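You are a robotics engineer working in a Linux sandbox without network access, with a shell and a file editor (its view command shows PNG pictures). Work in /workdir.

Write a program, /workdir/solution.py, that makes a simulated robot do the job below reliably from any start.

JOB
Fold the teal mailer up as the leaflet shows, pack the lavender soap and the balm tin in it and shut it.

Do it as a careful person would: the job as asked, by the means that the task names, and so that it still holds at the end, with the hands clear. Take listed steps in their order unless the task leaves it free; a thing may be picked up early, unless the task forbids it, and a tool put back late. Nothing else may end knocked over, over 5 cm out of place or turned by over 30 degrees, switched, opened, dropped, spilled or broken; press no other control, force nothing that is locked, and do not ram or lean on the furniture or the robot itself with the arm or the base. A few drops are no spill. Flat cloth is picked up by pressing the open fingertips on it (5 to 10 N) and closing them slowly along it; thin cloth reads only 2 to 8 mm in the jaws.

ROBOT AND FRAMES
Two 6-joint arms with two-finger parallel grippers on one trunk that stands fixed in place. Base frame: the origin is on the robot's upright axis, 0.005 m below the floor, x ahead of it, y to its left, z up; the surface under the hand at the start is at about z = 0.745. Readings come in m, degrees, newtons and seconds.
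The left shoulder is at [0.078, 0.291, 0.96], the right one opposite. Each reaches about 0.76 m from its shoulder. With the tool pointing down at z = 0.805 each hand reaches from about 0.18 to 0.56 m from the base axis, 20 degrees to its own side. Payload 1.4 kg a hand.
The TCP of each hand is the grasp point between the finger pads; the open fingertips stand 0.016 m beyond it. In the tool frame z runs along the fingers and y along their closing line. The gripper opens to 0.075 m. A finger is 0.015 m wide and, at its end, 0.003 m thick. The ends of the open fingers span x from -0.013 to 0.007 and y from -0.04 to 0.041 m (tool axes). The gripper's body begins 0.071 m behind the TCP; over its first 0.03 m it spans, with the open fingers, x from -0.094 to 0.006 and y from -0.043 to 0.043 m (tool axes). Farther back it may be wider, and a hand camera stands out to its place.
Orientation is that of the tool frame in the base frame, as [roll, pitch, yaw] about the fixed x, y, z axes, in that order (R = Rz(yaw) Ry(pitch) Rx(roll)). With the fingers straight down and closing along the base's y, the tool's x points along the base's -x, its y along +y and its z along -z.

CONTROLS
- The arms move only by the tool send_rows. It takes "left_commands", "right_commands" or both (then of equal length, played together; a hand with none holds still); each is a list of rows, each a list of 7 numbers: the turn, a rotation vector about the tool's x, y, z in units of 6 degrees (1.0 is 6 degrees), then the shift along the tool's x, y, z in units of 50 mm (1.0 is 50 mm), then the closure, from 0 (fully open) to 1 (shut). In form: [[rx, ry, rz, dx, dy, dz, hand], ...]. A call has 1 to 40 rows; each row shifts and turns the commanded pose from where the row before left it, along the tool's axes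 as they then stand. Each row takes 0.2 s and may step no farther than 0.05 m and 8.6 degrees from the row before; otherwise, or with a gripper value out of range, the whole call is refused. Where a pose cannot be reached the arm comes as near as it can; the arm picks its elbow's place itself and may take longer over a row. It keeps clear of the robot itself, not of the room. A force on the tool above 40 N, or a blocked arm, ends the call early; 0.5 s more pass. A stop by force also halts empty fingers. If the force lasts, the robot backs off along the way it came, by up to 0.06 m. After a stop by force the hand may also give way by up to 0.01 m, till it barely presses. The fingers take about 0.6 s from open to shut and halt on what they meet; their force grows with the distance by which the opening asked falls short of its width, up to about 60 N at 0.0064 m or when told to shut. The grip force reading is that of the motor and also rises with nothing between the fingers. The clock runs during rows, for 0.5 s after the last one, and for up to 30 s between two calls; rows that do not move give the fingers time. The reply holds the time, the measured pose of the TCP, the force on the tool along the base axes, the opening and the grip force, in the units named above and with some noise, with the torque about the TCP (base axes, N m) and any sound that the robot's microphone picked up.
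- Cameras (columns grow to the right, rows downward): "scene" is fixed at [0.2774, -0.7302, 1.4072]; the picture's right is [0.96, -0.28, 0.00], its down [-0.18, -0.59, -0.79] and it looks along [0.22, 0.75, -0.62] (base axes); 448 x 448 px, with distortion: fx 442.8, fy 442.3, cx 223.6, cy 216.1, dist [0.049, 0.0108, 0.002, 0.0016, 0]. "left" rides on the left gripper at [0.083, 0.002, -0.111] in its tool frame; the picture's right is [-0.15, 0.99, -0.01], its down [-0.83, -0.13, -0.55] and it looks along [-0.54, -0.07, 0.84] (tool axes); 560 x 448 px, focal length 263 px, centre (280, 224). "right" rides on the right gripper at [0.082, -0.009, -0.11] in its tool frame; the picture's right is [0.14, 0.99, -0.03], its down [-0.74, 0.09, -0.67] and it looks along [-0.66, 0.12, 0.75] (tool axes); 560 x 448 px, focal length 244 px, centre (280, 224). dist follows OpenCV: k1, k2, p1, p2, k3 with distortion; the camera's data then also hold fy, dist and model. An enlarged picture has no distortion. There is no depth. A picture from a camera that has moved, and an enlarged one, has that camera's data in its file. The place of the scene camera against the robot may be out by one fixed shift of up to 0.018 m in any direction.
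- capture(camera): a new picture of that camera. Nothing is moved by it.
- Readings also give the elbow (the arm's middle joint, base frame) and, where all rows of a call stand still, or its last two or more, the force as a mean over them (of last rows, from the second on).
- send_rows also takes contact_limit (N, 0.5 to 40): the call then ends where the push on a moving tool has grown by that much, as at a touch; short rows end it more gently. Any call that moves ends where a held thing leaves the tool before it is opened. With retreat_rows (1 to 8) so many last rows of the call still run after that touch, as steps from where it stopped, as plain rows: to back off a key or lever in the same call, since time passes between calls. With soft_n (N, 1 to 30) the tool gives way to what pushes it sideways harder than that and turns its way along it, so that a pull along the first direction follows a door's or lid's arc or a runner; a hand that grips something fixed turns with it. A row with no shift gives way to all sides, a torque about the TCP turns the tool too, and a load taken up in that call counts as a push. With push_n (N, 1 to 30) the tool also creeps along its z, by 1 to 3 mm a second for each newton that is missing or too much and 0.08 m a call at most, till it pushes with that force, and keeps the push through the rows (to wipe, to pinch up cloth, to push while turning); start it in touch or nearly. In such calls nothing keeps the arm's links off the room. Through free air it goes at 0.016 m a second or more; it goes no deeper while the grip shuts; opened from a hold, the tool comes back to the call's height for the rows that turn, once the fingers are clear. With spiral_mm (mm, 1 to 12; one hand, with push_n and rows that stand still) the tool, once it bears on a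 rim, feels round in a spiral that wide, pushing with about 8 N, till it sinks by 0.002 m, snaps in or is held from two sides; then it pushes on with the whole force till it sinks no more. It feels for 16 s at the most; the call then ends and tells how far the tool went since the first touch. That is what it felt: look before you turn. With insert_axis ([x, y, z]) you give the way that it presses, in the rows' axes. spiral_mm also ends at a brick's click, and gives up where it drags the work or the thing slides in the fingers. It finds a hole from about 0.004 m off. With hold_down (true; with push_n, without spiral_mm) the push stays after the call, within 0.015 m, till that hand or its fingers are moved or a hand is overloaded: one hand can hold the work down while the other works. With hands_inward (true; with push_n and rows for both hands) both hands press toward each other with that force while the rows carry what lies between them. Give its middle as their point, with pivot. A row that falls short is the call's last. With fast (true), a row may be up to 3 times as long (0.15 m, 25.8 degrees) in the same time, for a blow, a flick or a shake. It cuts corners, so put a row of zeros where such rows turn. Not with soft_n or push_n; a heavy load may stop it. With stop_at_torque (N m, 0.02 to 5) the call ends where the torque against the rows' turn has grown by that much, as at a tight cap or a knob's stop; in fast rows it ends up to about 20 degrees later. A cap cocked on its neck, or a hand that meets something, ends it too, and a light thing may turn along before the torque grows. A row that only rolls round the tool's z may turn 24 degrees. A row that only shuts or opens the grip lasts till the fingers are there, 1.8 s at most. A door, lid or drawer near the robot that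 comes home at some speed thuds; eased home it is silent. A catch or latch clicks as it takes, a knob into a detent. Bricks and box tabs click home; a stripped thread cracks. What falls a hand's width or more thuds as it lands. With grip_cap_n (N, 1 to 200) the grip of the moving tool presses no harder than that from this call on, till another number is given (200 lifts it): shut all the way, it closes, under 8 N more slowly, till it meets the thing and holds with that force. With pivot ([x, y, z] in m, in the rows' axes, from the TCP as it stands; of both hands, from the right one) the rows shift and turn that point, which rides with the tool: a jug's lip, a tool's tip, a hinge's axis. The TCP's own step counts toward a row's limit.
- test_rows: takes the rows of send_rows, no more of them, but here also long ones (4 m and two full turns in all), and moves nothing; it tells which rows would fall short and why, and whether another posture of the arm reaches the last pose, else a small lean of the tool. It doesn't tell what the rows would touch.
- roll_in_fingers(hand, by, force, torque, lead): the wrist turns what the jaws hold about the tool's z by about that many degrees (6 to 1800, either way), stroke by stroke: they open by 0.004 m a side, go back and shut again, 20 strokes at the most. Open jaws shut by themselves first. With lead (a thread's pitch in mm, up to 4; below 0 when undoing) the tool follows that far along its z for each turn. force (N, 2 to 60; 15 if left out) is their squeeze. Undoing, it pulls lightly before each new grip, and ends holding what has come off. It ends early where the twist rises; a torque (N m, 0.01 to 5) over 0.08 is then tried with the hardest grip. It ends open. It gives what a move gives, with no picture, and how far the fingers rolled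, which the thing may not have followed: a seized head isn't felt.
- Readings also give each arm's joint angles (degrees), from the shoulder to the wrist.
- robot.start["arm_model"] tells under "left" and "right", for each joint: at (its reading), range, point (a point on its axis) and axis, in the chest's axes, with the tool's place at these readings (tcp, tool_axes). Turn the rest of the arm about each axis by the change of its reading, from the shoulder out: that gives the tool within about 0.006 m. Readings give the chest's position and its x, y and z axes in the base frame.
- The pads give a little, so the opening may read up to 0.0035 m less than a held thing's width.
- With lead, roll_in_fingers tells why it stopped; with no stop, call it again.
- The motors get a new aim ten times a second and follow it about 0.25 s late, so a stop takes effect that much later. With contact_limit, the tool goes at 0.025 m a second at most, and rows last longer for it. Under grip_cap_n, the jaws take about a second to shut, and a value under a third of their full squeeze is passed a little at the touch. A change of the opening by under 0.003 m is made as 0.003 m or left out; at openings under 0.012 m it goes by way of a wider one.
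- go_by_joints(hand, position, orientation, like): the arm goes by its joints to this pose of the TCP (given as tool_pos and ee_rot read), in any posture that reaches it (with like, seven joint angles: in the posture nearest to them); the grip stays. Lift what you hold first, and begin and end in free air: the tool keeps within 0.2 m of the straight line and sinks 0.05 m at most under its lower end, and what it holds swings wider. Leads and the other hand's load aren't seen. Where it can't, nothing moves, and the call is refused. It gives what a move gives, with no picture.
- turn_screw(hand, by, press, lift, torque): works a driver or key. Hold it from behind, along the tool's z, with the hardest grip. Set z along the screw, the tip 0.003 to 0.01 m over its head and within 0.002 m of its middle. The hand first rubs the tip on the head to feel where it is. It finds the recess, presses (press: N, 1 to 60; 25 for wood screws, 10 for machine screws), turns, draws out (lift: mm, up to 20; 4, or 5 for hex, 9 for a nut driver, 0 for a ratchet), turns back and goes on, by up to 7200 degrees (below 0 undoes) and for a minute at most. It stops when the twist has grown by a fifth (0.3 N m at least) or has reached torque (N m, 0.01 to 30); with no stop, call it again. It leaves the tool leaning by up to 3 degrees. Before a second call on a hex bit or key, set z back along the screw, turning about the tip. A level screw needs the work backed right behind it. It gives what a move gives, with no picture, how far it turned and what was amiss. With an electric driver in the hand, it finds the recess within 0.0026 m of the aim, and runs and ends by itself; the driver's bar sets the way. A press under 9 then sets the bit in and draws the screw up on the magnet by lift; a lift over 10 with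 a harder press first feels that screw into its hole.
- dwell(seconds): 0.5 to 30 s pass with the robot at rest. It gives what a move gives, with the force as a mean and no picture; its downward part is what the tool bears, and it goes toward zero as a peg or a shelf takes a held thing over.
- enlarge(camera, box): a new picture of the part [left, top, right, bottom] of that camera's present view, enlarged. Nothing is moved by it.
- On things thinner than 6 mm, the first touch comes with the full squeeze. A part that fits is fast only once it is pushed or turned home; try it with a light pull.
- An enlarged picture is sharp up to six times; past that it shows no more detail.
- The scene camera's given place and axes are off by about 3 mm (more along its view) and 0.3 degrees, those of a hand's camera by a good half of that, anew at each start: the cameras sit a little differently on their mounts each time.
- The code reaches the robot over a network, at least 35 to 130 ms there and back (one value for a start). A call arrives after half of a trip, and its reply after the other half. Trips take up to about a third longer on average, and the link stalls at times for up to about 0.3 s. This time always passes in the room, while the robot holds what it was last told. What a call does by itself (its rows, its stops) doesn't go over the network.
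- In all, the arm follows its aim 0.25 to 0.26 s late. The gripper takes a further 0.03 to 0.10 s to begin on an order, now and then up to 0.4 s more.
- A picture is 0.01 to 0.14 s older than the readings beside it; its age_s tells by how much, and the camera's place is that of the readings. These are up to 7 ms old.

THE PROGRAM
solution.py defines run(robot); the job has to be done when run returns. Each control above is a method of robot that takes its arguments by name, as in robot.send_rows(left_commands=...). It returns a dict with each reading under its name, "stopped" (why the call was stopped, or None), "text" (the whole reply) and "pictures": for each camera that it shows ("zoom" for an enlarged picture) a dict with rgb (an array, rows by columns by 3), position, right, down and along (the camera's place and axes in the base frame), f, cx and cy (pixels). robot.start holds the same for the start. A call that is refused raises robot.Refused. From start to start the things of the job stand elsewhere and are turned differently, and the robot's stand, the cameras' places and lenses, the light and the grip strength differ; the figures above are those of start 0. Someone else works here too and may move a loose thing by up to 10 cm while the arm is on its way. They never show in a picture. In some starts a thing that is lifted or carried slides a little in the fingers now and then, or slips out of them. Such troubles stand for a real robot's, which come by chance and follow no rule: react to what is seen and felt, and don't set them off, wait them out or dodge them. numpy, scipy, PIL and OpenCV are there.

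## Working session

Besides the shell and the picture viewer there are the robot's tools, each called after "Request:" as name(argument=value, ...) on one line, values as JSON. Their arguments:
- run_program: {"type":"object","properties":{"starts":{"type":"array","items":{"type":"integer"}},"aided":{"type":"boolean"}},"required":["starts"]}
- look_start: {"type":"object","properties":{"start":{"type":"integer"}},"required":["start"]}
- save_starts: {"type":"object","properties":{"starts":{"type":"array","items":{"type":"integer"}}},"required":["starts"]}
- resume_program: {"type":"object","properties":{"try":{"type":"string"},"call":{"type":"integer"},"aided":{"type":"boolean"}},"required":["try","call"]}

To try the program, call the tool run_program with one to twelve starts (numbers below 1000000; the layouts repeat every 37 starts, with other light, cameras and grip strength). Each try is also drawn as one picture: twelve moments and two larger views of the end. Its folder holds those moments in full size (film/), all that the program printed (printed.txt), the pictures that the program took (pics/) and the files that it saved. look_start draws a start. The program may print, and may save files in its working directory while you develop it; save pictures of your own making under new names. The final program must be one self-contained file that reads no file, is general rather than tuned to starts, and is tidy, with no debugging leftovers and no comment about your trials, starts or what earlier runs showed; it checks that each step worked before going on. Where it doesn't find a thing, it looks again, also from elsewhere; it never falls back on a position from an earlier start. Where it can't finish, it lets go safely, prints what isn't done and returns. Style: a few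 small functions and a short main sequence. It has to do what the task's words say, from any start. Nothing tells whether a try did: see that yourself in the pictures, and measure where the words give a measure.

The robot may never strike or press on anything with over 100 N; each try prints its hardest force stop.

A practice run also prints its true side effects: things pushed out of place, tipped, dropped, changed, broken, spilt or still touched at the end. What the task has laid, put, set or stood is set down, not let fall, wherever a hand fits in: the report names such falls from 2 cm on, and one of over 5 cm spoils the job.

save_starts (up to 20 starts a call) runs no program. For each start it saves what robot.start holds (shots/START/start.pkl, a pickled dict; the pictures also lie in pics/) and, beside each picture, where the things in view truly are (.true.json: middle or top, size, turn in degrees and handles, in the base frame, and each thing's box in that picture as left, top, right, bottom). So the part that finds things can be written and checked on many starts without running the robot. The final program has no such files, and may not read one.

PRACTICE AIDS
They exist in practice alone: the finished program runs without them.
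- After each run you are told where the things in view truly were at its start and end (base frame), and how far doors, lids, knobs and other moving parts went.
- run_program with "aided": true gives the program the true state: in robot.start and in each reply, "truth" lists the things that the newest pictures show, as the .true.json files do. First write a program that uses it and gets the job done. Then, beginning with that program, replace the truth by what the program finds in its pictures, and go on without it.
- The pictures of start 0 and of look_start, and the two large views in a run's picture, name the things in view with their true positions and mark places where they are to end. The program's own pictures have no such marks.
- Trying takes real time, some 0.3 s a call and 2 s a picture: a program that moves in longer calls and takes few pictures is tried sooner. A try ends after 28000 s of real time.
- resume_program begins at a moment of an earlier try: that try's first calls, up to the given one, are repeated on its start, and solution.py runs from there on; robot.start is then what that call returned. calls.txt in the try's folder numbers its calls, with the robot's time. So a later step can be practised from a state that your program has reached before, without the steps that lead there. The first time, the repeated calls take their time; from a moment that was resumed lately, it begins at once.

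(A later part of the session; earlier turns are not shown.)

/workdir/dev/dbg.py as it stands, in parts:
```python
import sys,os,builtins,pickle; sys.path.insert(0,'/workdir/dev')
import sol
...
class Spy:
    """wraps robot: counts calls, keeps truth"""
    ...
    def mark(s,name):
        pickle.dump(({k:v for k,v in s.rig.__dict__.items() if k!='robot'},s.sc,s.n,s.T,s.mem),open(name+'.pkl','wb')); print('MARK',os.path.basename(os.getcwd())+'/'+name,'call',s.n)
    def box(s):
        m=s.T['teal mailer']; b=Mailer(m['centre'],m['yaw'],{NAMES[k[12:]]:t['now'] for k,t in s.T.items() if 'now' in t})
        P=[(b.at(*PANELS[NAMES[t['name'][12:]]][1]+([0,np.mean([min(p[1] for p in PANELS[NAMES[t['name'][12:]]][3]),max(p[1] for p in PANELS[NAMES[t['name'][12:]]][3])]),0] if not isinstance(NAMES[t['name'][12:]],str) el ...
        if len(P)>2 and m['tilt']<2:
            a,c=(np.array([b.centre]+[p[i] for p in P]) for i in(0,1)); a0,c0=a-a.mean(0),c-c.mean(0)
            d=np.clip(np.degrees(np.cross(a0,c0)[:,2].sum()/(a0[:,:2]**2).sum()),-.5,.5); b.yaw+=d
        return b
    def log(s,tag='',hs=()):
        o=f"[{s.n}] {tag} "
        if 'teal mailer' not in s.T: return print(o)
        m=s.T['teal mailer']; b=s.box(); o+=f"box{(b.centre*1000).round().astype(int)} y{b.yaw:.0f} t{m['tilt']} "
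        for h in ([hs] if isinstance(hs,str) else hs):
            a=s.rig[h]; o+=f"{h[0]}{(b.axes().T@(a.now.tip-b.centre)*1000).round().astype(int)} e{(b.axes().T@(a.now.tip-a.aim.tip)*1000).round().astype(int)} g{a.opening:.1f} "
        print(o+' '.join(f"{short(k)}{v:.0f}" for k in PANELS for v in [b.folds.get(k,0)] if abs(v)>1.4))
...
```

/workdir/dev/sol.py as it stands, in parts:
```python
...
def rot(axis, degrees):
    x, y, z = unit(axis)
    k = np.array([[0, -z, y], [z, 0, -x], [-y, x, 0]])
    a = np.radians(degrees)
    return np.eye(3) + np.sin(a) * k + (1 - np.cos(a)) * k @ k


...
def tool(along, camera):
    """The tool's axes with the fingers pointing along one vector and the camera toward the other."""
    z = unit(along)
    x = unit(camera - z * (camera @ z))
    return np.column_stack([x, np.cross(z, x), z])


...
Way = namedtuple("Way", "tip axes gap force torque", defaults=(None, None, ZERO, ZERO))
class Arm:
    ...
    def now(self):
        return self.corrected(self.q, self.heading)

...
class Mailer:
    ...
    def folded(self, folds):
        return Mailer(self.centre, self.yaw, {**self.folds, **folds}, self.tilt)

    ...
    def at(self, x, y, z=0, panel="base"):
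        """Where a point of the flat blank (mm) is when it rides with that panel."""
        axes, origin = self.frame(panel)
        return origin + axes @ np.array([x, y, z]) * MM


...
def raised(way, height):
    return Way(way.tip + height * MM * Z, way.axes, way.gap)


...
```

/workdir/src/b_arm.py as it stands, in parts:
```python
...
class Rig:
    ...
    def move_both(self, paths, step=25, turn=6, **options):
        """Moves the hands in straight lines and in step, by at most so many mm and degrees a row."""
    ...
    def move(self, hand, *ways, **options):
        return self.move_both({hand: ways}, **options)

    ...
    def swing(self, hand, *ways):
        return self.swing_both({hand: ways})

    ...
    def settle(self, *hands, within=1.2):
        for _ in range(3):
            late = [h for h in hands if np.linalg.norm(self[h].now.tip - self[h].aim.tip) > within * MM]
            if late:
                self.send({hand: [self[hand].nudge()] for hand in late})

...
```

Request:
resume_program(try="026_start0", call=110, aided=true)

```text
start 0: the program ran to its end; ended at 255 s after 31 calls; force stops 0; side effects: gift is still touched; picture: runs/030_start0/film.png
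truly, at the start (base frame, m): teal mailer middle [0.424, 0.087, 0.747], turned 111.0 degrees; lavender soap middle [0.304, -0.266, 0.756], turned 176.0 degrees; teal mailer inside top [0.421, 0.086, 0.748], turned 111.0 degrees; balm tin middle [0.436, 0.391, 0.754], turned -72.0 degrees; teal mailer right back ear middle [0.304, 0.159, 0.747], turned to 0.0 degrees (shut 90.0, open 0.0); teal mailer right lid wing middle [0.224, 0.119, 0.747], turned to 0.0 degrees (shut 90.0, open 0.0); teal mailer right outer wall middle [0.382, 0.201, 0.747], turned to -0.0 degrees (shut 90.0, open 0.0); teal mailer right wall top middle [0.369, 0.234, 0.747], turned to 0.0 degrees (shut 90.0, open 0.0); teal mailer back wall middle [0.341, 0.056, 0.747], turned to -0.0 degrees (shut 90.0, open 0.0); teal mailer left lid wing middle [0.295, -0.07, 0.747], turned to 0.0 degrees (shut 90.0, open 0.0); teal mailer right inner wall middle [0.357, 0.267, 0.747], turned to 0.0 degrees (shut 90.0, open 0.0); teal mailer lid middle [0.259, 0.025, 0.747], turned to -0.0 degrees (shut 90.0, open 0.0); teal mailer tuck flap middle [0.181, -0.005, 0.747], turned to -0.0 degrees (shut 90.0, open 0.0); teal mailer left back ear middle [0.381, -0.047, 0.747], turned to 0.0 degrees (shut 90.0, open 0.0); teal mailer right front ear middle [0.468, 0.221, 0.747], turned to -0.0 degrees (shut 90.0, open 0.0); teal mailer front wall middle [0.507, 0.119, 0.747], turned to 0.0 degrees (shut 90.0, open 0.0)
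truly, at the end (base frame, m): teal mailer middle [0.38, 0.063, 0.747], turned 155.0 degrees; lavender soap middle [0.475, -0.416, 0.756], turned 143.0 degrees; teal mailer inside top [0.378, 0.059, 0.748], turned 155.0 degrees; balm tin middle [0.436, 0.391, 0.754], turned -72.0 degrees; teal mailer back wall middle [0.342, -0.018, 0.747], turned to -0.0 degrees (shut 90.0, open 0.0); teal mailer left outer wall middle [0.489, 0.012, 0.747], turned to 0.0 degrees (shut 90.0, open 0.0); teal mailer left back ear middle [0.443, -0.063, 0.747], turned to 0.1 degrees (shut 90.0, open 0.0); teal mailer tuck flap middle [0.27, -0.173, 0.748], turned to 0.4 degrees (shut 90.0, open 0.0); teal mailer front wall middle [0.417, 0.143, 0.747], turned to 0.0 degrees (shut 90.0, open 0.0); teal mailer left wall top middle [0.522, -0.003, 0.747], turned to 0.1 degrees (shut 90.0, open 0.0); teal mailer left front ear middle [0.516, 0.096, 0.747], turned to 0.0 degrees (shut 90.0, open 0.0); teal mailer right outer wall middle [0.27, 0.113, 0.747], turned to -0.0 degrees (shut 90.0, open 0.0); teal mailer right back ear middle [0.243, 0.029, 0.747], turned to 0.1 degrees (shut 90.0, open 0.0); teal mailer lid middle [0.306, -0.097, 0.747], turned to 0.2 degrees (shut 90.0, open 0.0); teal mailer left inner wall middle [0.554, -0.018, 0.747], turned to 0.1 degrees (shut 90.0, open 0.0); teal mailer left lid wing middle [0.397, -0.14, 0.747], turned to 0.1 degrees (shut 90.0, open 0.0)
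truly, parts that move: teal mailer right back ear turns from 90 (shut) to 0 (open) degrees: 0 at the start, 0 to 0.1 on the way, 0.1 at the end; teal mailer right lid wing turns from 90 (shut) to 0 (open) degrees: 0 at the start, 0 to 0 on the way, 0 at the end; teal mailer right outer wall turns from 90 (shut) to 0 (open) degrees: -0 at the start, -0 to -0 on the way, -0 at the end; teal mailer right wall top turns from 90 (shut) to 0 (open) degrees: 0 at the start, 0 to 0.1 on the way, 0.1 at the end; teal mailer back wall turns from 90 (shut) to 0 (open) degrees: -0 at the start, -0 to 9.5 on the way, -0 at the end; teal mailer left lid wing turns from 90 (shut) to 0 (open) degrees: 0 at the start, 0 to 0.1 on the way, 0.1 at the end; teal mailer right inner wall turns from 90 (shut) to 0 (open) degrees: 0 at the start, 0 to 0 on the way, 0 at the end; teal mailer lid turns from 90 (shut) to 0 (open) degrees: -0 at the start, -0 to 11.1 on the way, 0.2 at the end
```

```bash
cd /workdir && cat tmp/log.txt
```

```text
[117] in [-1.3 -9.   3.6] box[382  69 747] y154 t0 l[ -27 -118   -1] e[1 5 0] g0.0 
[118] up [-0.3 -7.2 -3. ] box[380  63 747] y155 t0 l[ -26 -117    9] e[ 2 11 -4] g0.0 F8
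[119] up [-2.6 -0.1 -0.5] box[380  62 747] y155 t0 l[-25 -83  19] e[ 3 43 -3] g0.0 
[120] off [ 3.  -0.  -0.1] box[380  62 747] y155 t0 l[ -27 -158   16] e[ 2 -2 -3] g0.0 
[133] in [0.3 5.7 3. ] box[380  63 747] y155 t0 r[-28 292  -2] e[0 2 0] g0.0 
[134] up [ 1.   4.  -1.3] box[380  63 747] y155 t0 r[-29 291  14] e[-1  2  1] g0.0 B2 L2
[135] up [-1.2  4.7 -1.9] box[380  63 747] y155 t0 r[-29 289  26] e[-1  2  0] g0.0 B3 L4 T2
[136] up [-1.1  4.8 -2.9] box[380  63 747] y155 t0 r[-30 288  38] e[-1  1  0] g0.0 B5 L6 T2
[137] up [-0.2  4.6 -2.4] box[380  63 747] y155 t0 r[-30 285  49] e[-2  1 -1] g0.0 B6 L8 T3
[138] up [-0.6  5.1 -2.4] box[380  63 747] y155 t0 r[-30 281  62] e[-2  0  1] g0.0 B8 L10 T4
[139] up [-0.1  4.4 -2.5] box[380  63 747] y155 t0 r[-30 278  73] e[-2  1  0] g0.0 B10 L11 T4
[140] off [-1.4 -0.1  0.3] box[380  63 747] y155 t0 r[-28 317  73] e[0 2 0] g0.0 
[-0.1 -0.3  0. ]
MARK 030_start0/a call 141
```

```bash
cd /workdir && cat > solution.py <<'E'
import sys; sys.path.insert(0,'/workdir/dev')
from dbg import *
def run(robot):
    d=Spy(robot,'026_start0/a'); rig=d.rig; m=d.box(); h='left'; o='right'; x=-28; B=m.axes()
    def L(t): d.log(f'{t} {d.box().axes("front").T@d.r[h+"_wrist_force"]} {d.box().axes("front").T@(rig[h].now.tip-d.box().at(x,-121.5,0,"front"))*1e3} {B.T@d.r[o+"_wrist_force"]}',h)
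    way=Way(m.at(x,0,0),B@rot(X,-40)@tool(-Z,X),0,-26*Z)
    rig.move(o,raised(rig[o].aim,0),raised(rig[o].aim,15),raised(way,15)); rig.move(o,raised(way,0),way,step=4); m=d.box()
    axes=B@tool(-Z,X); beside=Way(m.at(x,-128,-1.5),axes,0); push=14
    rig.swing(h,raised(beside,50)); rig.move(h,raised(beside,10),step=12); rig.settle(h); rig.move(h,beside,beside._replace(force=-1*Z),step=2)
    rig.move_both({h:[Way(m.at(x,y,-1.5),force=B@[0,f,-1]) for y,f in ((-124,4),(-117,push))],o:[way,way._replace(force=B@[0,-6,-26])]},step=1); L('in')
    def edge(a,push=push):
        w=m.folded({'front':a}); return Way(w.at(x,-117,-1,'front'),B@rot(X,-a/3)@tool(-Z,X),0,w.axes('front')@[0,push,min(a/2,3)])
    for A in (2,4,6,8,10,12,15,18,22,26,30,35,40):
        rig.move(h,edge(A),edge(A),edge(A),edge(A),step=1.5); L(f'{A}')
        if d.box().folds['front']<A/3-2: break
    rig.move(h,edge(A,0),Way(m.at(x,-150,60))); L('off'); d.mark('a')
E
```

```text
(no output)
```

Request:
resume_program(try="026_start0", call=110, aided=true)

```text
start 0: the program ran to its end; ended at 244 s after 22 calls; force stops 0; side effects: gift is still touched; picture: runs/031_start0/film.png
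truly, at the start (base frame, m): teal mailer middle [0.424, 0.087, 0.747], turned 111.0 degrees; lavender soap middle [0.304, -0.266, 0.756], turned 176.0 degrees; teal mailer inside top [0.421, 0.086, 0.748], turned 111.0 degrees; balm tin middle [0.436, 0.391, 0.754], turned -72.0 degrees; teal mailer right back ear middle [0.304, 0.159, 0.747], turned to 0.0 degrees (shut 90.0, open 0.0); teal mailer right lid wing middle [0.224, 0.119, 0.747], turned to 0.0 degrees (shut 90.0, open 0.0); teal mailer right outer wall middle [0.382, 0.201, 0.747], turned to -0.0 degrees (shut 90.0, open 0.0); teal mailer right wall top middle [0.369, 0.234, 0.747], turned to 0.0 degrees (shut 90.0, open 0.0); teal mailer back wall middle [0.341, 0.056, 0.747], turned to -0.0 degrees (shut 90.0, open 0.0); teal mailer left lid wing middle [0.295, -0.07, 0.747], turned to 0.0 degrees (shut 90.0, open 0.0); teal mailer right inner wall middle [0.357, 0.267, 0.747], turned to 0.0 degrees (shut 90.0, open 0.0); teal mailer lid middle [0.259, 0.025, 0.747], turned to -0.0 degrees (shut 90.0, open 0.0); teal mailer tuck flap middle [0.181, -0.005, 0.747], turned to -0.0 degrees (shut 90.0, open 0.0); teal mailer left back ear middle [0.381, -0.047, 0.747], turned to 0.0 degrees (shut 90.0, open 0.0); teal mailer right front ear middle [0.468, 0.221, 0.747], turned to -0.0 degrees (shut 90.0, open 0.0); teal mailer front wall middle [0.507, 0.119, 0.747], turned to 0.0 degrees (shut 90.0, open 0.0)
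truly, at the end (base frame, m): teal mailer middle [0.383, 0.072, 0.747], turned 154.0 degrees; lavender soap middle [0.475, -0.416, 0.756], turned 143.0 degrees; teal mailer inside top [0.381, 0.068, 0.748], turned 154.0 degrees; balm tin middle [0.436, 0.391, 0.754], turned -72.0 degrees; teal mailer back wall middle [0.344, -0.008, 0.747], turned to 0.0 degrees (shut 90.0, open 0.0); teal mailer left outer wall middle [0.492, 0.02, 0.747], turned to 0.0 degrees (shut 90.0, open 0.0); teal mailer front wall middle [0.421, 0.152, 0.751], turned to 7.6 degrees (shut 90.0, open 0.0); teal mailer left back ear middle [0.444, -0.055, 0.747], turned to 0.1 degrees (shut 90.0, open 0.0); teal mailer left wall top middle [0.524, 0.004, 0.747], turned to 0.1 degrees (shut 90.0, open 0.0); teal mailer left front ear middle [0.52, 0.103, 0.751], turned to 0.0 degrees (shut 90.0, open 0.0); teal mailer right outer wall middle [0.274, 0.124, 0.747], turned to -0.0 degrees (shut 90.0, open 0.0); teal mailer right back ear middle [0.246, 0.041, 0.747], turned to 0.1 degrees (shut 90.0, open 0.0); teal mailer right front ear middle [0.322, 0.198, 0.751], turned to 0.0 degrees (shut 90.0, open 0.0); teal mailer left inner wall middle [0.556, -0.011, 0.747], turned to 0.1 degrees (shut 90.0, open 0.0); teal mailer lid middle [0.307, -0.087, 0.747], turned to 0.2 degrees (shut 90.0, open 0.0); teal mailer left lid wing middle [0.398, -0.131, 0.747], turned to 0.1 degrees (shut 90.0, open 0.0)
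truly, parts that move: teal mailer right back ear turns from 90 (shut) to 0 (open) degrees: 0 at the start, 0 to 0.1 on the way, 0.1 at the end; teal mailer right lid wing turns from 90 (shut) to 0 (open) degrees: 0 at the start, 0 to 0 on the way, 0 at the end; teal mailer right outer wall turns from 90 (shut) to 0 (open) degrees: -0 at the start, -0 to -0 on the way, -0 at the end; teal mailer right wall top turns from 90 (shut) to 0 (open) degrees: 0 at the start, 0 to 0.1 on the way, 0.1 at the end; teal mailer back wall turns from 90 (shut) to 0 (open) degrees: -0 at the start, -0 to -0 on the way, 0 at the end; teal mailer left lid wing turns from 90 (shut) to 0 (open) degrees: 0 at the start, 0 to 0.1 on the way, 0.1 at the end; teal mailer right inner wall turns from 90 (shut) to 0 (open) degrees: 0 at the start, 0 to 0 on the way, 0 at the end; teal mailer lid turns from 90 (shut) to 0 (open) degrees: -0 at the start, -0 to 0.2 on the way, 0.2 at the end
```

```bash
cd /workdir && cat tmp/log.txt
```

```text
[118] in [ -1.8 -14.2  -0.1] [ 0.1  4.9 -1.2] [ 0.9  7.  25.7] box[383  72 747] y154 t0 l[ -28 -117   -1] e[0 3 0] g0.0 
[119] 2 [ -1.8 -14.1  -0.6] [ 1.1  4.9 -0.8] [ 0.8  6.7 25.6] box[383  72 747] y154 t0 l[ -27 -117   -1] e[ 1  3 -2] g0.0 
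[120] 4 [ -2.3 -15.5  -1.1] [ 0.9  5.  -0.4] [-0.   6.3 25.6] box[383  72 747] y154 t0 l[ -27 -116    3] e[1 3 0] g0.0 F3
[121] 6 [ -2.3 -15.   -1.6] [ 0.7  5.  -0.2] [ 0.4  7.1 26.2] box[383  72 747] y154 t0 l[ -27 -116    6] e[1 3 1] g0.0 F6
[122] 8 [ -2.5 -14.8  -2.6] [ 0.8  5.2 -0.2] [ 0.7  5.9 25.8] box[383  72 747] y154 t0 l[ -27 -116    7] e[1 3 0] g0.0 F7
[123] 10 [ -1.9 -14.9  -3.7] [0.8 5.1 0.2] [ 0.5  5.9 25.2] box[383  72 747] y154 t0 l[ -27 -116   10] e[1 3 1] g0.0 F10
[124] 12 [ -2.2 -13.4  -2.7] [0.5 5.4 0.3] [ 0.2  6.7 25.3] box[383  72 747] y154 t0 l[ -27 -115   11] e[1 3 0] g0.0 F10
[125] 15 [ -3.5 -14.4  -3.3] [0.6 5.  0.4] [ 0.8  6.6 25.8] box[383  72 747] y154 t0 l[ -27 -115   13] e[ 1  2 -2] g0.0 F12
[126] 18 [ -2.5 -14.7  -3.4] [0.3 5.2 0.3] [ 0.7  7.1 26.1] box[383  72 747] y154 t0 l[ -28 -115   13] e[ 1  2 -5] g0.0 F12
[127] 22 [ -2.  -14.9  -3.7] [0.4 5.5 0.6] [ 0.7  6.3 26. ] box[383  72 747] y154 t0 l[ -28 -114   14] e[ 1  1 -8] g0.0 F13
[128] 26 [ -1.2 -15.4  -4.8] [0.1 5.2 1. ] [ 0.6  7.1 24.8] box[383  72 747] y154 t0 l[ -28 -114   17] e[ 0  0 -9] g0.0 F15
[129] 30 [ -0.9 -15.   -4.7] [0.1 5.2 1. ] [ 0.8  6.9 25.4] box[383  72 747] y154 t0 l[ -28 -114   18] e[  1  -2 -12] g0.0 F16
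[130] 35 [ -0.8 -14.9  -4.1] [-0.1  5.1  1.3] [ 1.   6.8 25.7] box[383  72 747] y154 t0 l[ -28 -112   24] e[  0  -3 -10] g0.0 F22
[131] 40 [  0.3 -14.7  -4.1] [-0.2  5.1  1.4] [ 1.1  6.4 25.7] box[383  72 747] y154 t0 l[ -28 -110   27] e[  0  -4 -11] g0.0 F26
[132] off [ 0.1  0.9 -0.6] [  4.3 -40.9  44. ] [ 0.9  6.2 25.9] box[383  72 747] y154 t0 l[ -24 -156   58] e[ 5 -4 -2] g0.0 F8
MARK 031_start0/a call 132
```

```bash
cd /workdir && ls && wc -l src/*.py dev/*.py && ls runs | tail -20
```

```text
dev
pics
runs
shots
solution.py
src
start0
tmp
   43 src/a_head.py
  238 src/b_arm.py
   66 src/c_mailer.py
   94 src/e_ops.py
    3 dev/build.py
   24 dev/calib.py
   90 dev/dbg.py
   64 dev/geo.py
   25 dev/kin.py
  137 dev/lib.py
   66 dev/model.py
  441 dev/sol.py
 1291 total
013_start1
014_start1
015_start1
016_start1
017_start1
018_start0
019_start0
020_start0
021_start0
022_start0
023_start0
024_start0
025_start0
026_start0
027_start0
028_start0
029_start0
029_start9
030_start0
031_start0
```

```bash
cd /workdir && cat src/a_head.py src/b_arm.py
```

```text
"""Folds a roll-end mailer, packs a soap and a tin in it and shuts it."""
from collections import namedtuple

import cv2
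import numpy as np
from scipy.ndimage import map_coordinates
from scipy.spatial.transform import Rotation

X, Y, Z = np.eye(3)
ZERO = np.zeros(3)
MM = 0.001
SIDE = {"left": 1, "right": -1}
OTHER = {"left": "right", "right": "left"}


class Failure(Exception):
    """A step that could not be done."""


def unit(v):
    return np.asarray(v, float) / np.linalg.norm(v)


def rot(axis, degrees):
    x, y, z = unit(axis)
    k = np.array([[0, -z, y], [z, 0, -x], [-y, x, 0]])
    a = np.radians(degrees)
    return np.eye(3) + np.sin(a) * k + (1 - np.cos(a)) * k @ k


def rotvec(matrix):
    return Rotation.from_matrix(matrix).as_rotvec()


def matrix(vector):
    return Rotation.from_rotvec(vector).as_matrix()


def tool(along, camera):
    """The tool's axes with the fingers pointing along one vector and the camera toward the other."""
    z = unit(along)
    x = unit(camera - z * (camera @ z))
    return np.column_stack([x, np.cross(z, x), z])


# ---------------------------------------------------------------- arms

# A waypoint: fingertips' place, tool axes, jaw opening (mm), and the load to exert there.
Way = namedtuple("Way", "tip axes gap force torque", defaults=(None, None, ZERO, ZERO))


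class Arm:
    """One arm: its kinematics, the errors of its readings, and rows that allow for its soft joints."""

    JOINTS = [0, 1, 3, 4, 5, 6]
    TIP = np.array([0, 0, 0.016])
    STIFFNESS = np.array([80, 80, 80, 10, 10, 10.0])
    IDLE_FRICTION = np.array([0.6, 0.36, 0.42, 0.15, 0.165, 0.14])
    LOAD_FRICTION = np.array([0.18, 0.18, 0.18, 0.1, 0.12, 0.12])
    USUAL_ERRORS = np.r_[np.zeros(6), -0.15, 0.04, 0.04, 0.3, 0.1, 0.3, 0.1, 0.3]

    def __init__(self, name, start):
        model, chest = start["arm_model"][name], np.array([0, 0, 0.96])
        self.name = name
        self.zero = np.radians(model["at"])[self.JOINTS]
        self.limits = np.radians(model["range"])[self.JOINTS] + [0.03, -0.03]
        self.limits[2, 0] = np.radians(21)
        self.points = np.array(model["point"])[self.JOINTS] + chest
        self.axes = [unit(model["axis"][j]) for j in self.JOINTS]
        self.tcp = np.array(model["tcp"]) + chest
        self.tool = matrix(rotvec(np.array(model["tool_axes"]).T))
        self.errors, self.mount = self.USUAL_ERRORS, np.zeros(6)
        self.gap, self.adrift = 75, False
        self.read(start)
        self.restart()

    def read(self, reply):
        self.pose = (np.array(reply[self.name + "_tool_pos"]),
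                     Rotation.from_euler("xyz", reply[self.name + "_ee_rot"], degrees=True).as_matrix())
        self.angles = reply[self.name + "_joint angles"]
        self.q = self.inverse(*self.pose, np.radians(self.angles)[self.JOINTS])
        self.adrift |= any(key.startswith(self.name + " hand out of reach") for key in reply)
        self.opening = reply[self.name + "_finger_gap"] / MM

    def restart(self):
        """Takes the measured pose as the commanded one, as the robot does after a stop."""
        self.command, self.goal = self.pose, self.q.copy()
        self.heading, self.trim, self.load = np.zeros((3, 6))

    def forward(self, q):
        """The TCP, the tool's axes, and each joint's point and axis."""
        turn, shift, points, axes = np.eye(3), np.zeros(3), [], []
        for axis, point, angle in zip(self.axes, self.points, np.degrees(q - self.zero)):
            points.append(turn @ point + shift)
            axes.append(turn @ axis)
            turn = turn @ rot(axis, angle)
            shift = points[-1] - turn @ point
        return turn @ self.tcp + shift, turn @ self.tool, np.array(points), np.array(axes)

    def jacobian(self, q):
        tcp, frame, points, axes = self.forward(q)
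        return np.vstack([np.cross(axes, tcp + frame @ self.TIP - points).T, axes.T])

    def inverse(self, tcp, frame, q):
        q = np.array(q, float)
        for _ in range(40):
            now, turned, points, axes = self.forward(q)
            miss = np.r_[tcp - now, rotvec(frame @ turned.T)]
            if np.abs(miss).max() < 1e-6:
                break
            jac = np.vstack([np.cross(axes, now - points).T, axes.T])
            step = np.linalg.solve(jac.T @ jac + 1e-7 * np.eye(6), jac.T @ miss)
            q += step * min(1, 0.4 / np.abs(step).max())
        return q

    def gravity(self, q):
        """The torque of the arm's weight on each joint."""
        tcp, frame, p, axes = self.forward(q)
        centres = np.array([(p[1] + p[2]) / 2, (p[2] + p[3]) / 2, p[4], p[5], tcp + frame @ [-0.04, 0, -0.09]])
        weights = 9.8 * np.array([1.5, 1, 0.45, 0.4, 0.7])
        moments = np.array([weights[max(j - 1, 0):] @ (centres[max(j - 1, 0):] - p[j]) for j in range(6)])
        return moments[:, 0] * axes[:, 1] - moments[:, 1] * axes[:, 0]

    def error_terms(self, q, heading):
        """How offsets, backlash and sag under gravity turn the joints away from their readings."""
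        load = self.gravity(q)
        return np.radians(np.hstack([np.eye(6), np.diag(heading)[:, :1], np.diag(load)[:, 1:5],
                                     np.diag(np.tanh(load / 0.05))[:, 3:]]))

    def corrected(self, q, heading):
        tcp, frame = self.forward(q + self.error_terms(q, heading) @ self.errors)[:2]
        return Way(tcp + frame @ self.TIP, frame)

    @property
    def now(self):
        return self.corrected(self.q, self.heading)

    @property
    def aim(self):
        return self.corrected(self.goal, np.zeros(6))

    def solve(self, tip, frame, near=None):
        """The joint readings at which the fingertips are truly at this pose."""
        if near is None:
            out = tip - 0.25 * frame[:, 2] - self.points[0]
            near = np.r_[np.arctan2(out[1], out[0]), np.radians([35, 95, 45, 90, 0])]
            twist = self.forward(near)[1].T @ frame
            near[5] = np.arctan2(twist[1, 0] - twist[0, 1], twist[0, 0] + twist[1, 1]) * self.axes[5] @ self.tool[:, 2]
        q = true = self.inverse(tip - frame @ self.TIP, frame, near)
        for _ in range(2):
            q = true - self.error_terms(q, np.zeros(6)) @ self.errors
        return q

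    def margin(self, tip, frame):
        """Degrees left to the nearest joint limit at this pose; below zero it is out of reach."""
        q = self.solve(tip, frame)
        if np.linalg.norm(self.corrected(q, np.zeros(6)).tip - tip) > 3 * MM:
            return -90
        return self.leeway(q)

    def leeway(self, q):
        return np.degrees(min((q - self.limits[:, 0]).min(), (self.limits[:, 1] - q).min()))

    def row(self, q):
        """The row that brings the joints to q against their friction and the load."""
        heading = np.clip(self.heading + (q - self.goal) / np.radians(0.1), -1, 1)
        self.trim = self.trim * np.clip(1 - np.abs(heading - self.heading), 0, 1) * np.exp(-np.abs(q - self.goal) / 0.2)
        self.heading, self.goal = heading, q
        torque = self.jacobian(q).T @ self.load
        friction = self.IDLE_FRICTION + self.LOAD_FRICTION * np.abs(torque - self.gravity(q))
        lead = (torque + friction * heading) / self.STIFFNESS + self.trim
        tcp, frame = self.forward(np.clip(q + lead, *self.limits.T))[:2]
        place, axes = self.command
        turn, shift = rotvec(axes.T @ frame), axes.T @ (tcp - place)
        part = 1 / max(1, np.linalg.norm(turn) / np.radians(8.5), np.linalg.norm(shift) / 0.049)
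        self.command = (place + axes @ shift * part, axes @ matrix(turn * part))
        return [float(v) for v in (*np.degrees(turn * part) / 6, *shift * part / 0.05, 1 - self.gap / 75)]

    def nudge(self):
        """A row that takes up what the joints have stopped short of their goal."""
        miss = self.goal - self.q
        miss[0] -= np.radians(self.errors[6]) * self.heading[0]
        off = np.abs(miss) > np.radians(0.1)
        self.trim = np.where(off, np.where(np.sign(miss) == self.heading, self.trim + 0.8 * miss, 0), self.trim)
        self.heading = np.where(off, np.sign(miss), self.heading)
        return self.row(self.goal)


class Rig:
    """Both arms, moved through waypoints."""

    def __init__(self, robot):
        self.robot = robot
        self.arms = {hand: Arm(hand, robot.start) for hand in SIDE}

    def __getitem__(self, hand):
        return self.arms[hand]

    def send(self, rows, **options):
        """Plays the rows; tells whether they ran to their end."""
        for first in range(0, len(next(iter(rows.values()))), 40):
            reply = self.robot.send_rows(**{hand + "_commands": r[first:first + 40] for hand, r in rows.items()},
                                         **options)
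            for arm in self.arms.values():
                arm.read(reply)
            if reply["stopped"]:
                for arm in self.arms.values():
                    arm.restart()
                return False
        return True

    def move_both(self, paths, step=25, turn=6, **options):
        """Moves the hands in straight lines and in step, by at most so many mm and degrees a row."""
        rows = {hand: [] for hand in paths}
        for ways in zip(*paths.values()):
            legs, count = [], 1
            for hand, way in zip(paths, ways):
                arm, start = self[hand], self[hand].aim
                shift = ZERO if way.tip is None else way.tip - start.tip
                twist = ZERO if way.axes is None else rotvec(start.axes.T @ way.axes)
                arm.gap = arm.gap if way.gap is None else way.gap
                legs.append((arm, start, shift, twist, arm.load, np.r_[way.force, way.torque]))
                count = max(count, np.linalg.norm(shift) / MM / step, np.degrees(np.linalg.norm(twist)) / turn)
            for arm, start, shift, twist, before, after in legs:
                for t in np.linspace(0, 1, int(np.ceil(count - 0.05)) + 1)[1:]:
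                    arm.load = before + t * (after - before)
                    q = arm.solve(start.tip + t * shift, start.axes @ matrix(t * twist), arm.goal)
                    if arm.leeway(q) < -4:
                        raise Failure(f"the {arm.name} hand cannot reach {start.tip + t * shift}")
                    rows[arm.name].append(arm.row(q))
        return self.send(rows, **options)

    def move(self, hand, *ways, **options):
        return self.move_both({hand: ways}, **options)

    def swing_both(self, paths):
        """Moves the hands through free air by their joints."""
        for hand in paths:
            if self[hand].adrift:
                self.anchor(hand)
        rows = {hand: [] for hand in paths}
        for ways in zip(*paths.values()):
            legs = [(self[hand], self[hand].goal, self[hand].solve(way.tip, way.axes), way.gap)
                    for hand, way in zip(paths, ways)]
            count = 1
            for arm, start, end, _ in legs:
                poses = [arm.forward(start + t * (end - start)) for t in np.linspace(0, 1, 5)]
                for a, b in zip(poses, poses[1:]):
                    count = max(count, 4 * np.linalg.norm(b[0] - a[0]) / 0.035,
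                                4 * np.degrees(np.linalg.norm(rotvec(a[1].T @ b[1]))) / 7.5)
            for arm, start, end, gap in legs:
                arm.gap, arm.load = arm.gap if gap is None else gap, np.zeros(6)
                rows[arm.name] += [arm.row(start + t * (end - start)) for t in np.linspace(0, 1, int(count) + 2)[1:]]
        return self.send(rows)

    def swing(self, hand, *ways):
        return self.swing_both({hand: ways})

    def shift(self, hand, by, gap=None, **options):
        return self.move(hand, Way(self[hand].aim.tip + by, gap=gap), **options)

    def settle(self, *hands, within=1.2):
        for _ in range(3):
            late = [h for h in hands if np.linalg.norm(self[h].now.tip - self[h].aim.tip) > within * MM]
            if late:
                self.send({hand: [self[hand].nudge()] for hand in late})

    def jaws(self, hand, gap, **options):
        """Opens or shuts the jaws where they are; gives the opening that they reach."""
        self[hand].gap = gap
        self.send({hand: [[0, 0, 0, 0, 0, 0, 1 - gap / 75]]}, **options)
        return self[hand].opening

    def anchor(self, hand):
        """Sets the commanded pose anew, after rows that fell short have left it unknown."""
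        arm = self[hand]
        arm.restart()
        place, axes = arm.command
        arm.read(self.robot.go_by_joints(hand=hand, position=place.tolist(), like=arm.angles,
                                         orientation=Rotation.from_matrix(axes).as_euler("xyz", degrees=True).tolist()))
        arm.adrift = False
```

```bash
cd /workdir && cat src/c_mailer.py src/e_ops.py
```

```text
# ---------------------------------------------------------------- the mailer's shape

def cut_out():
    """The blank's panels: parent, a point on the crease, the crease's axis, and the outline (mm).

    x runs to the mailer's right and y toward its lid. A side panel's name ends in the sign of its x.
    """
    def whole(half):
        return half + [(-x, y) for x, y in half[::-1]]

    panels = {
        "base": (None, None, None, whole([(88.3, -56.5), (88.3, 56.5)])),
        "front": ("base", -56.5 * Y, -X, whole([(4, -111.3), (9, -115), (11, -121.5), (85, -121.5), (85, -56.5)])),
        "back": ("base", 56.5 * Y, X, whole([(85, 56.5), (85, 121.4)])),
        "lid": ("back", 121.4 * Y, X, whole([(77, 121.4), (77, 231.1)])),
        "tuck": ("lid", 231.1 * Y, X,
                 whole([(72.3, 231.1), (72.3, 270), (70.5, 278), (66.5, 284.5), (60, 288.7), (52, 290.3)])),
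    }
    ear = [(85, 60), (134, 60), (137.5, 64), (137.5, 103.5), (113, 117.3), (85, 119.3)]
    for s in (1, -1):
        for name, parent, crease, outline in (
                ("front ear", "front", 85, [(x, -y) for x, y in ear[::-1]]),
                ("back ear", "back", 85, ear),
                ("outer", "base", 88.3, [(88.3, -57.8), (153.3, -57.8), (153.3, 57.8), (88.3, 57.8)]),
                ("top", ("outer", s), 153.3, [(153.3, -53.5), (160, -53.5), (160, 53.5), (153.3, 53.5)]),
                ("inner", ("top", s), 160, [(160, -53.3), (223.5, -50.5), (223.5, 50.5), (160, 53.3)]),
                ("wing", "lid", 77, [(77, 124.5), (95, 130), (104, 135.6), (116, 147.3), (132.7, 171),
                                     (132.7, 205.3), (77, 224.5)])):
            panels[name, s] = (parent, s * crease * X, -s * Y, [(s * x, y) for x, y in outline][::s])
    return panels


PANELS = cut_out()


class Mailer:
    """Where the mailer is, and how far each crease is folded (degrees)."""

    def __init__(self, centre, yaw, folds=(), tilt=np.eye(3)):
        self.centre, self.yaw, self.folds, self.tilt = np.array(centre, float), yaw, dict(folds), tilt

    def folded(self, folds):
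        return Mailer(self.centre, self.yaw, {**self.folds, **folds}, self.tilt)

    def tipped(self, point, axis, angle):
        """The mailer turned about a line that is given in its own axes."""
        tilt = self.tilt @ rot(axis, angle)
        return Mailer(self.at(*point) - rot(Z, self.yaw) @ tilt @ point * MM, self.yaw, self.folds, tilt)

    def frame(self, panel="base"):
        parent, crease, axis, _ = PANELS[panel]
        if parent is None:
            return rot(Z, self.yaw) @ self.tilt, self.centre
        axes, origin = self.frame(parent)
        turned = axes @ rot(axis, self.folds.get(panel, 0))
        return turned, origin + (axes - turned) @ crease * MM

    def axes(self, panel="base"):
        return self.frame(panel)[0]

    def at(self, x, y, z=0, panel="base"):
        """Where a point of the flat blank (mm) is when it rides with that panel."""
        axes, origin = self.frame(panel)
        return origin + axes @ np.array([x, y, z]) * MM


# ---------------------------------------------------------------- steps

def wrap(degrees):
    return (degrees + 180) % 360 - 180


def reaching(arm, tip, gap=None, force=ZERO):
    """A waypoint with the fingers down, leaning out from the shoulder as far as the reach asks."""
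    out = (tip - arm.points[0]) * [1, 1, 0]
    lean = np.clip((np.linalg.norm(out) - 0.34) / 0.3, 0, 0.65)
    return Way(tip, tool(lean * unit(out) - np.sqrt(1 - lean ** 2) * Z, -out), gap, force)


def slide(rig, box, goal):
    """Drags the flat blank under a fingertip of each hand."""
    turn, paths = wrap(goal.yaw - box.yaw), {}
    for hand, s in SIDE.items():
        tips = np.array([box.centre + t * (goal.centre - box.centre) + rot(Z, (t - 0.5) * turn) @ Y * s * 0.1
                         for t in np.linspace(0, 1, 9)])
        paths[hand] = [reaching(rig[hand], tip, 0, 4 * unit(ahead + 1e-6) - 8 * Z)
                       for tip, ahead in zip(tips, np.gradient(tips, axis=0))]

    def above(index, height):
        return {hand: [ways[index]._replace(tip=ways[index].tip + height * MM * Z, force=ZERO)] for hand, ways in paths.items()}

    rig.swing_both(above(0, 90))
    rig.move_both(above(0, 12))
    rig.move_both(above(0, 0), step=5)
    rig.move_both(paths, step=12)
    rig.move_both(above(-1, 0))
    rig.move_both(above(-1, 90))


def back_off(way, distance):
    """The waypoint drawn back along its fingers (mm)."""
    return Way(way.tip - way.axes[:, 2] * distance * MM, way.axes, way.gap)


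def raised(way, height):
    return Way(way.tip + height * MM * Z, way.axes, way.gap)


def press_base(rig, box, hand, x):
    way = Way(box.at(x, -40, 0), box.axes() @ rot(X, -35) @ tool(-Z, -SIDE[hand] * X), 0, -24 * Z)
    rig.swing(hand, back_off(way, 100))
    rig.move(hand, raised(way, 10))
    rig.move(hand, raised(way, 0), way, step=4)


def pry(rig, hand, crease, edge, height, push, log=lambda t: 0):
    """Presses a fingertip against a flat flap's edge and lifts it about its crease."""
    out, length = unit(edge - crease), np.linalg.norm(edge - crease)
    axis = np.cross(out, Z)
    axes = tool(-Z, -np.sign(axis[0]) * axis)
    foot = edge - 1.5 * MM * Z
    beside = Way(foot + 8 * MM * out, axes, 0)
    rig.swing(hand, raised(beside, 70))
    rig.move(hand, raised(beside, 10), step=12)
    rig.settle(hand)
    rig.move(hand, beside, beside._replace(force=-Z), step=2)
    rig.move(hand, Way(foot + 2 * MM * out, force=-3 * out - Z), Way(foot - MM * out, force=-push * out - Z), step=1)
    log('in')
    last, angle = np.degrees(np.arcsin(height * MM / length)), 0
    for _ in range(12):
        ahead = np.degrees(14 * MM / length)
        force = rot(axis, angle + ahead / 2) @ (1.5 * Z - push * out)
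        rig.move(hand, Way(crease + rot(axis, angle + ahead) @ (foot - MM * out - crease), rot(axis, angle / 3) @ axes, 0, force),
                 step=2.5)
        tip = rig[hand].now.tip - crease
        angle = np.degrees(np.arctan2(tip @ Z, tip @ out))
        log('up')
        if angle > last:
            break
    rig.move(hand, Way(crease + tip), Way(edge + 25 * MM * out + tip[2] * Z))


def front_grip(box, hand, x, angle, gap=0, reach=35, off=0):
    wall, s = box.folded({"front": angle}), SIDE[hand]
    return Way(wall.at(x, -56.5 - reach, off, "front"), wall.axes("front") @ rot(Z, s * 20) @ tool(Y, s * X), gap)


def take_front(rig, box, hand, x):
    """Slips a finger under the raised front wall and grips it."""
    grip = front_grip(box, hand, x, 30, 30, off=8)

    def lower_tip(y, z):
        return Way(box.at(x + SIDE[hand] * 8, y + 7.5, z + 13), grip.axes, 30)

    rig.move(hand, lower_tip(-150, 50), lower_tip(-135, 6))
    rig.settle(hand)
    rig.move(hand, lower_tip(-128, 2), lower_tip(-108, 2), lower_tip(-100, 16), grip, step=6)
    return rig.jaws(hand, 0, grip_cap_n=40)
```

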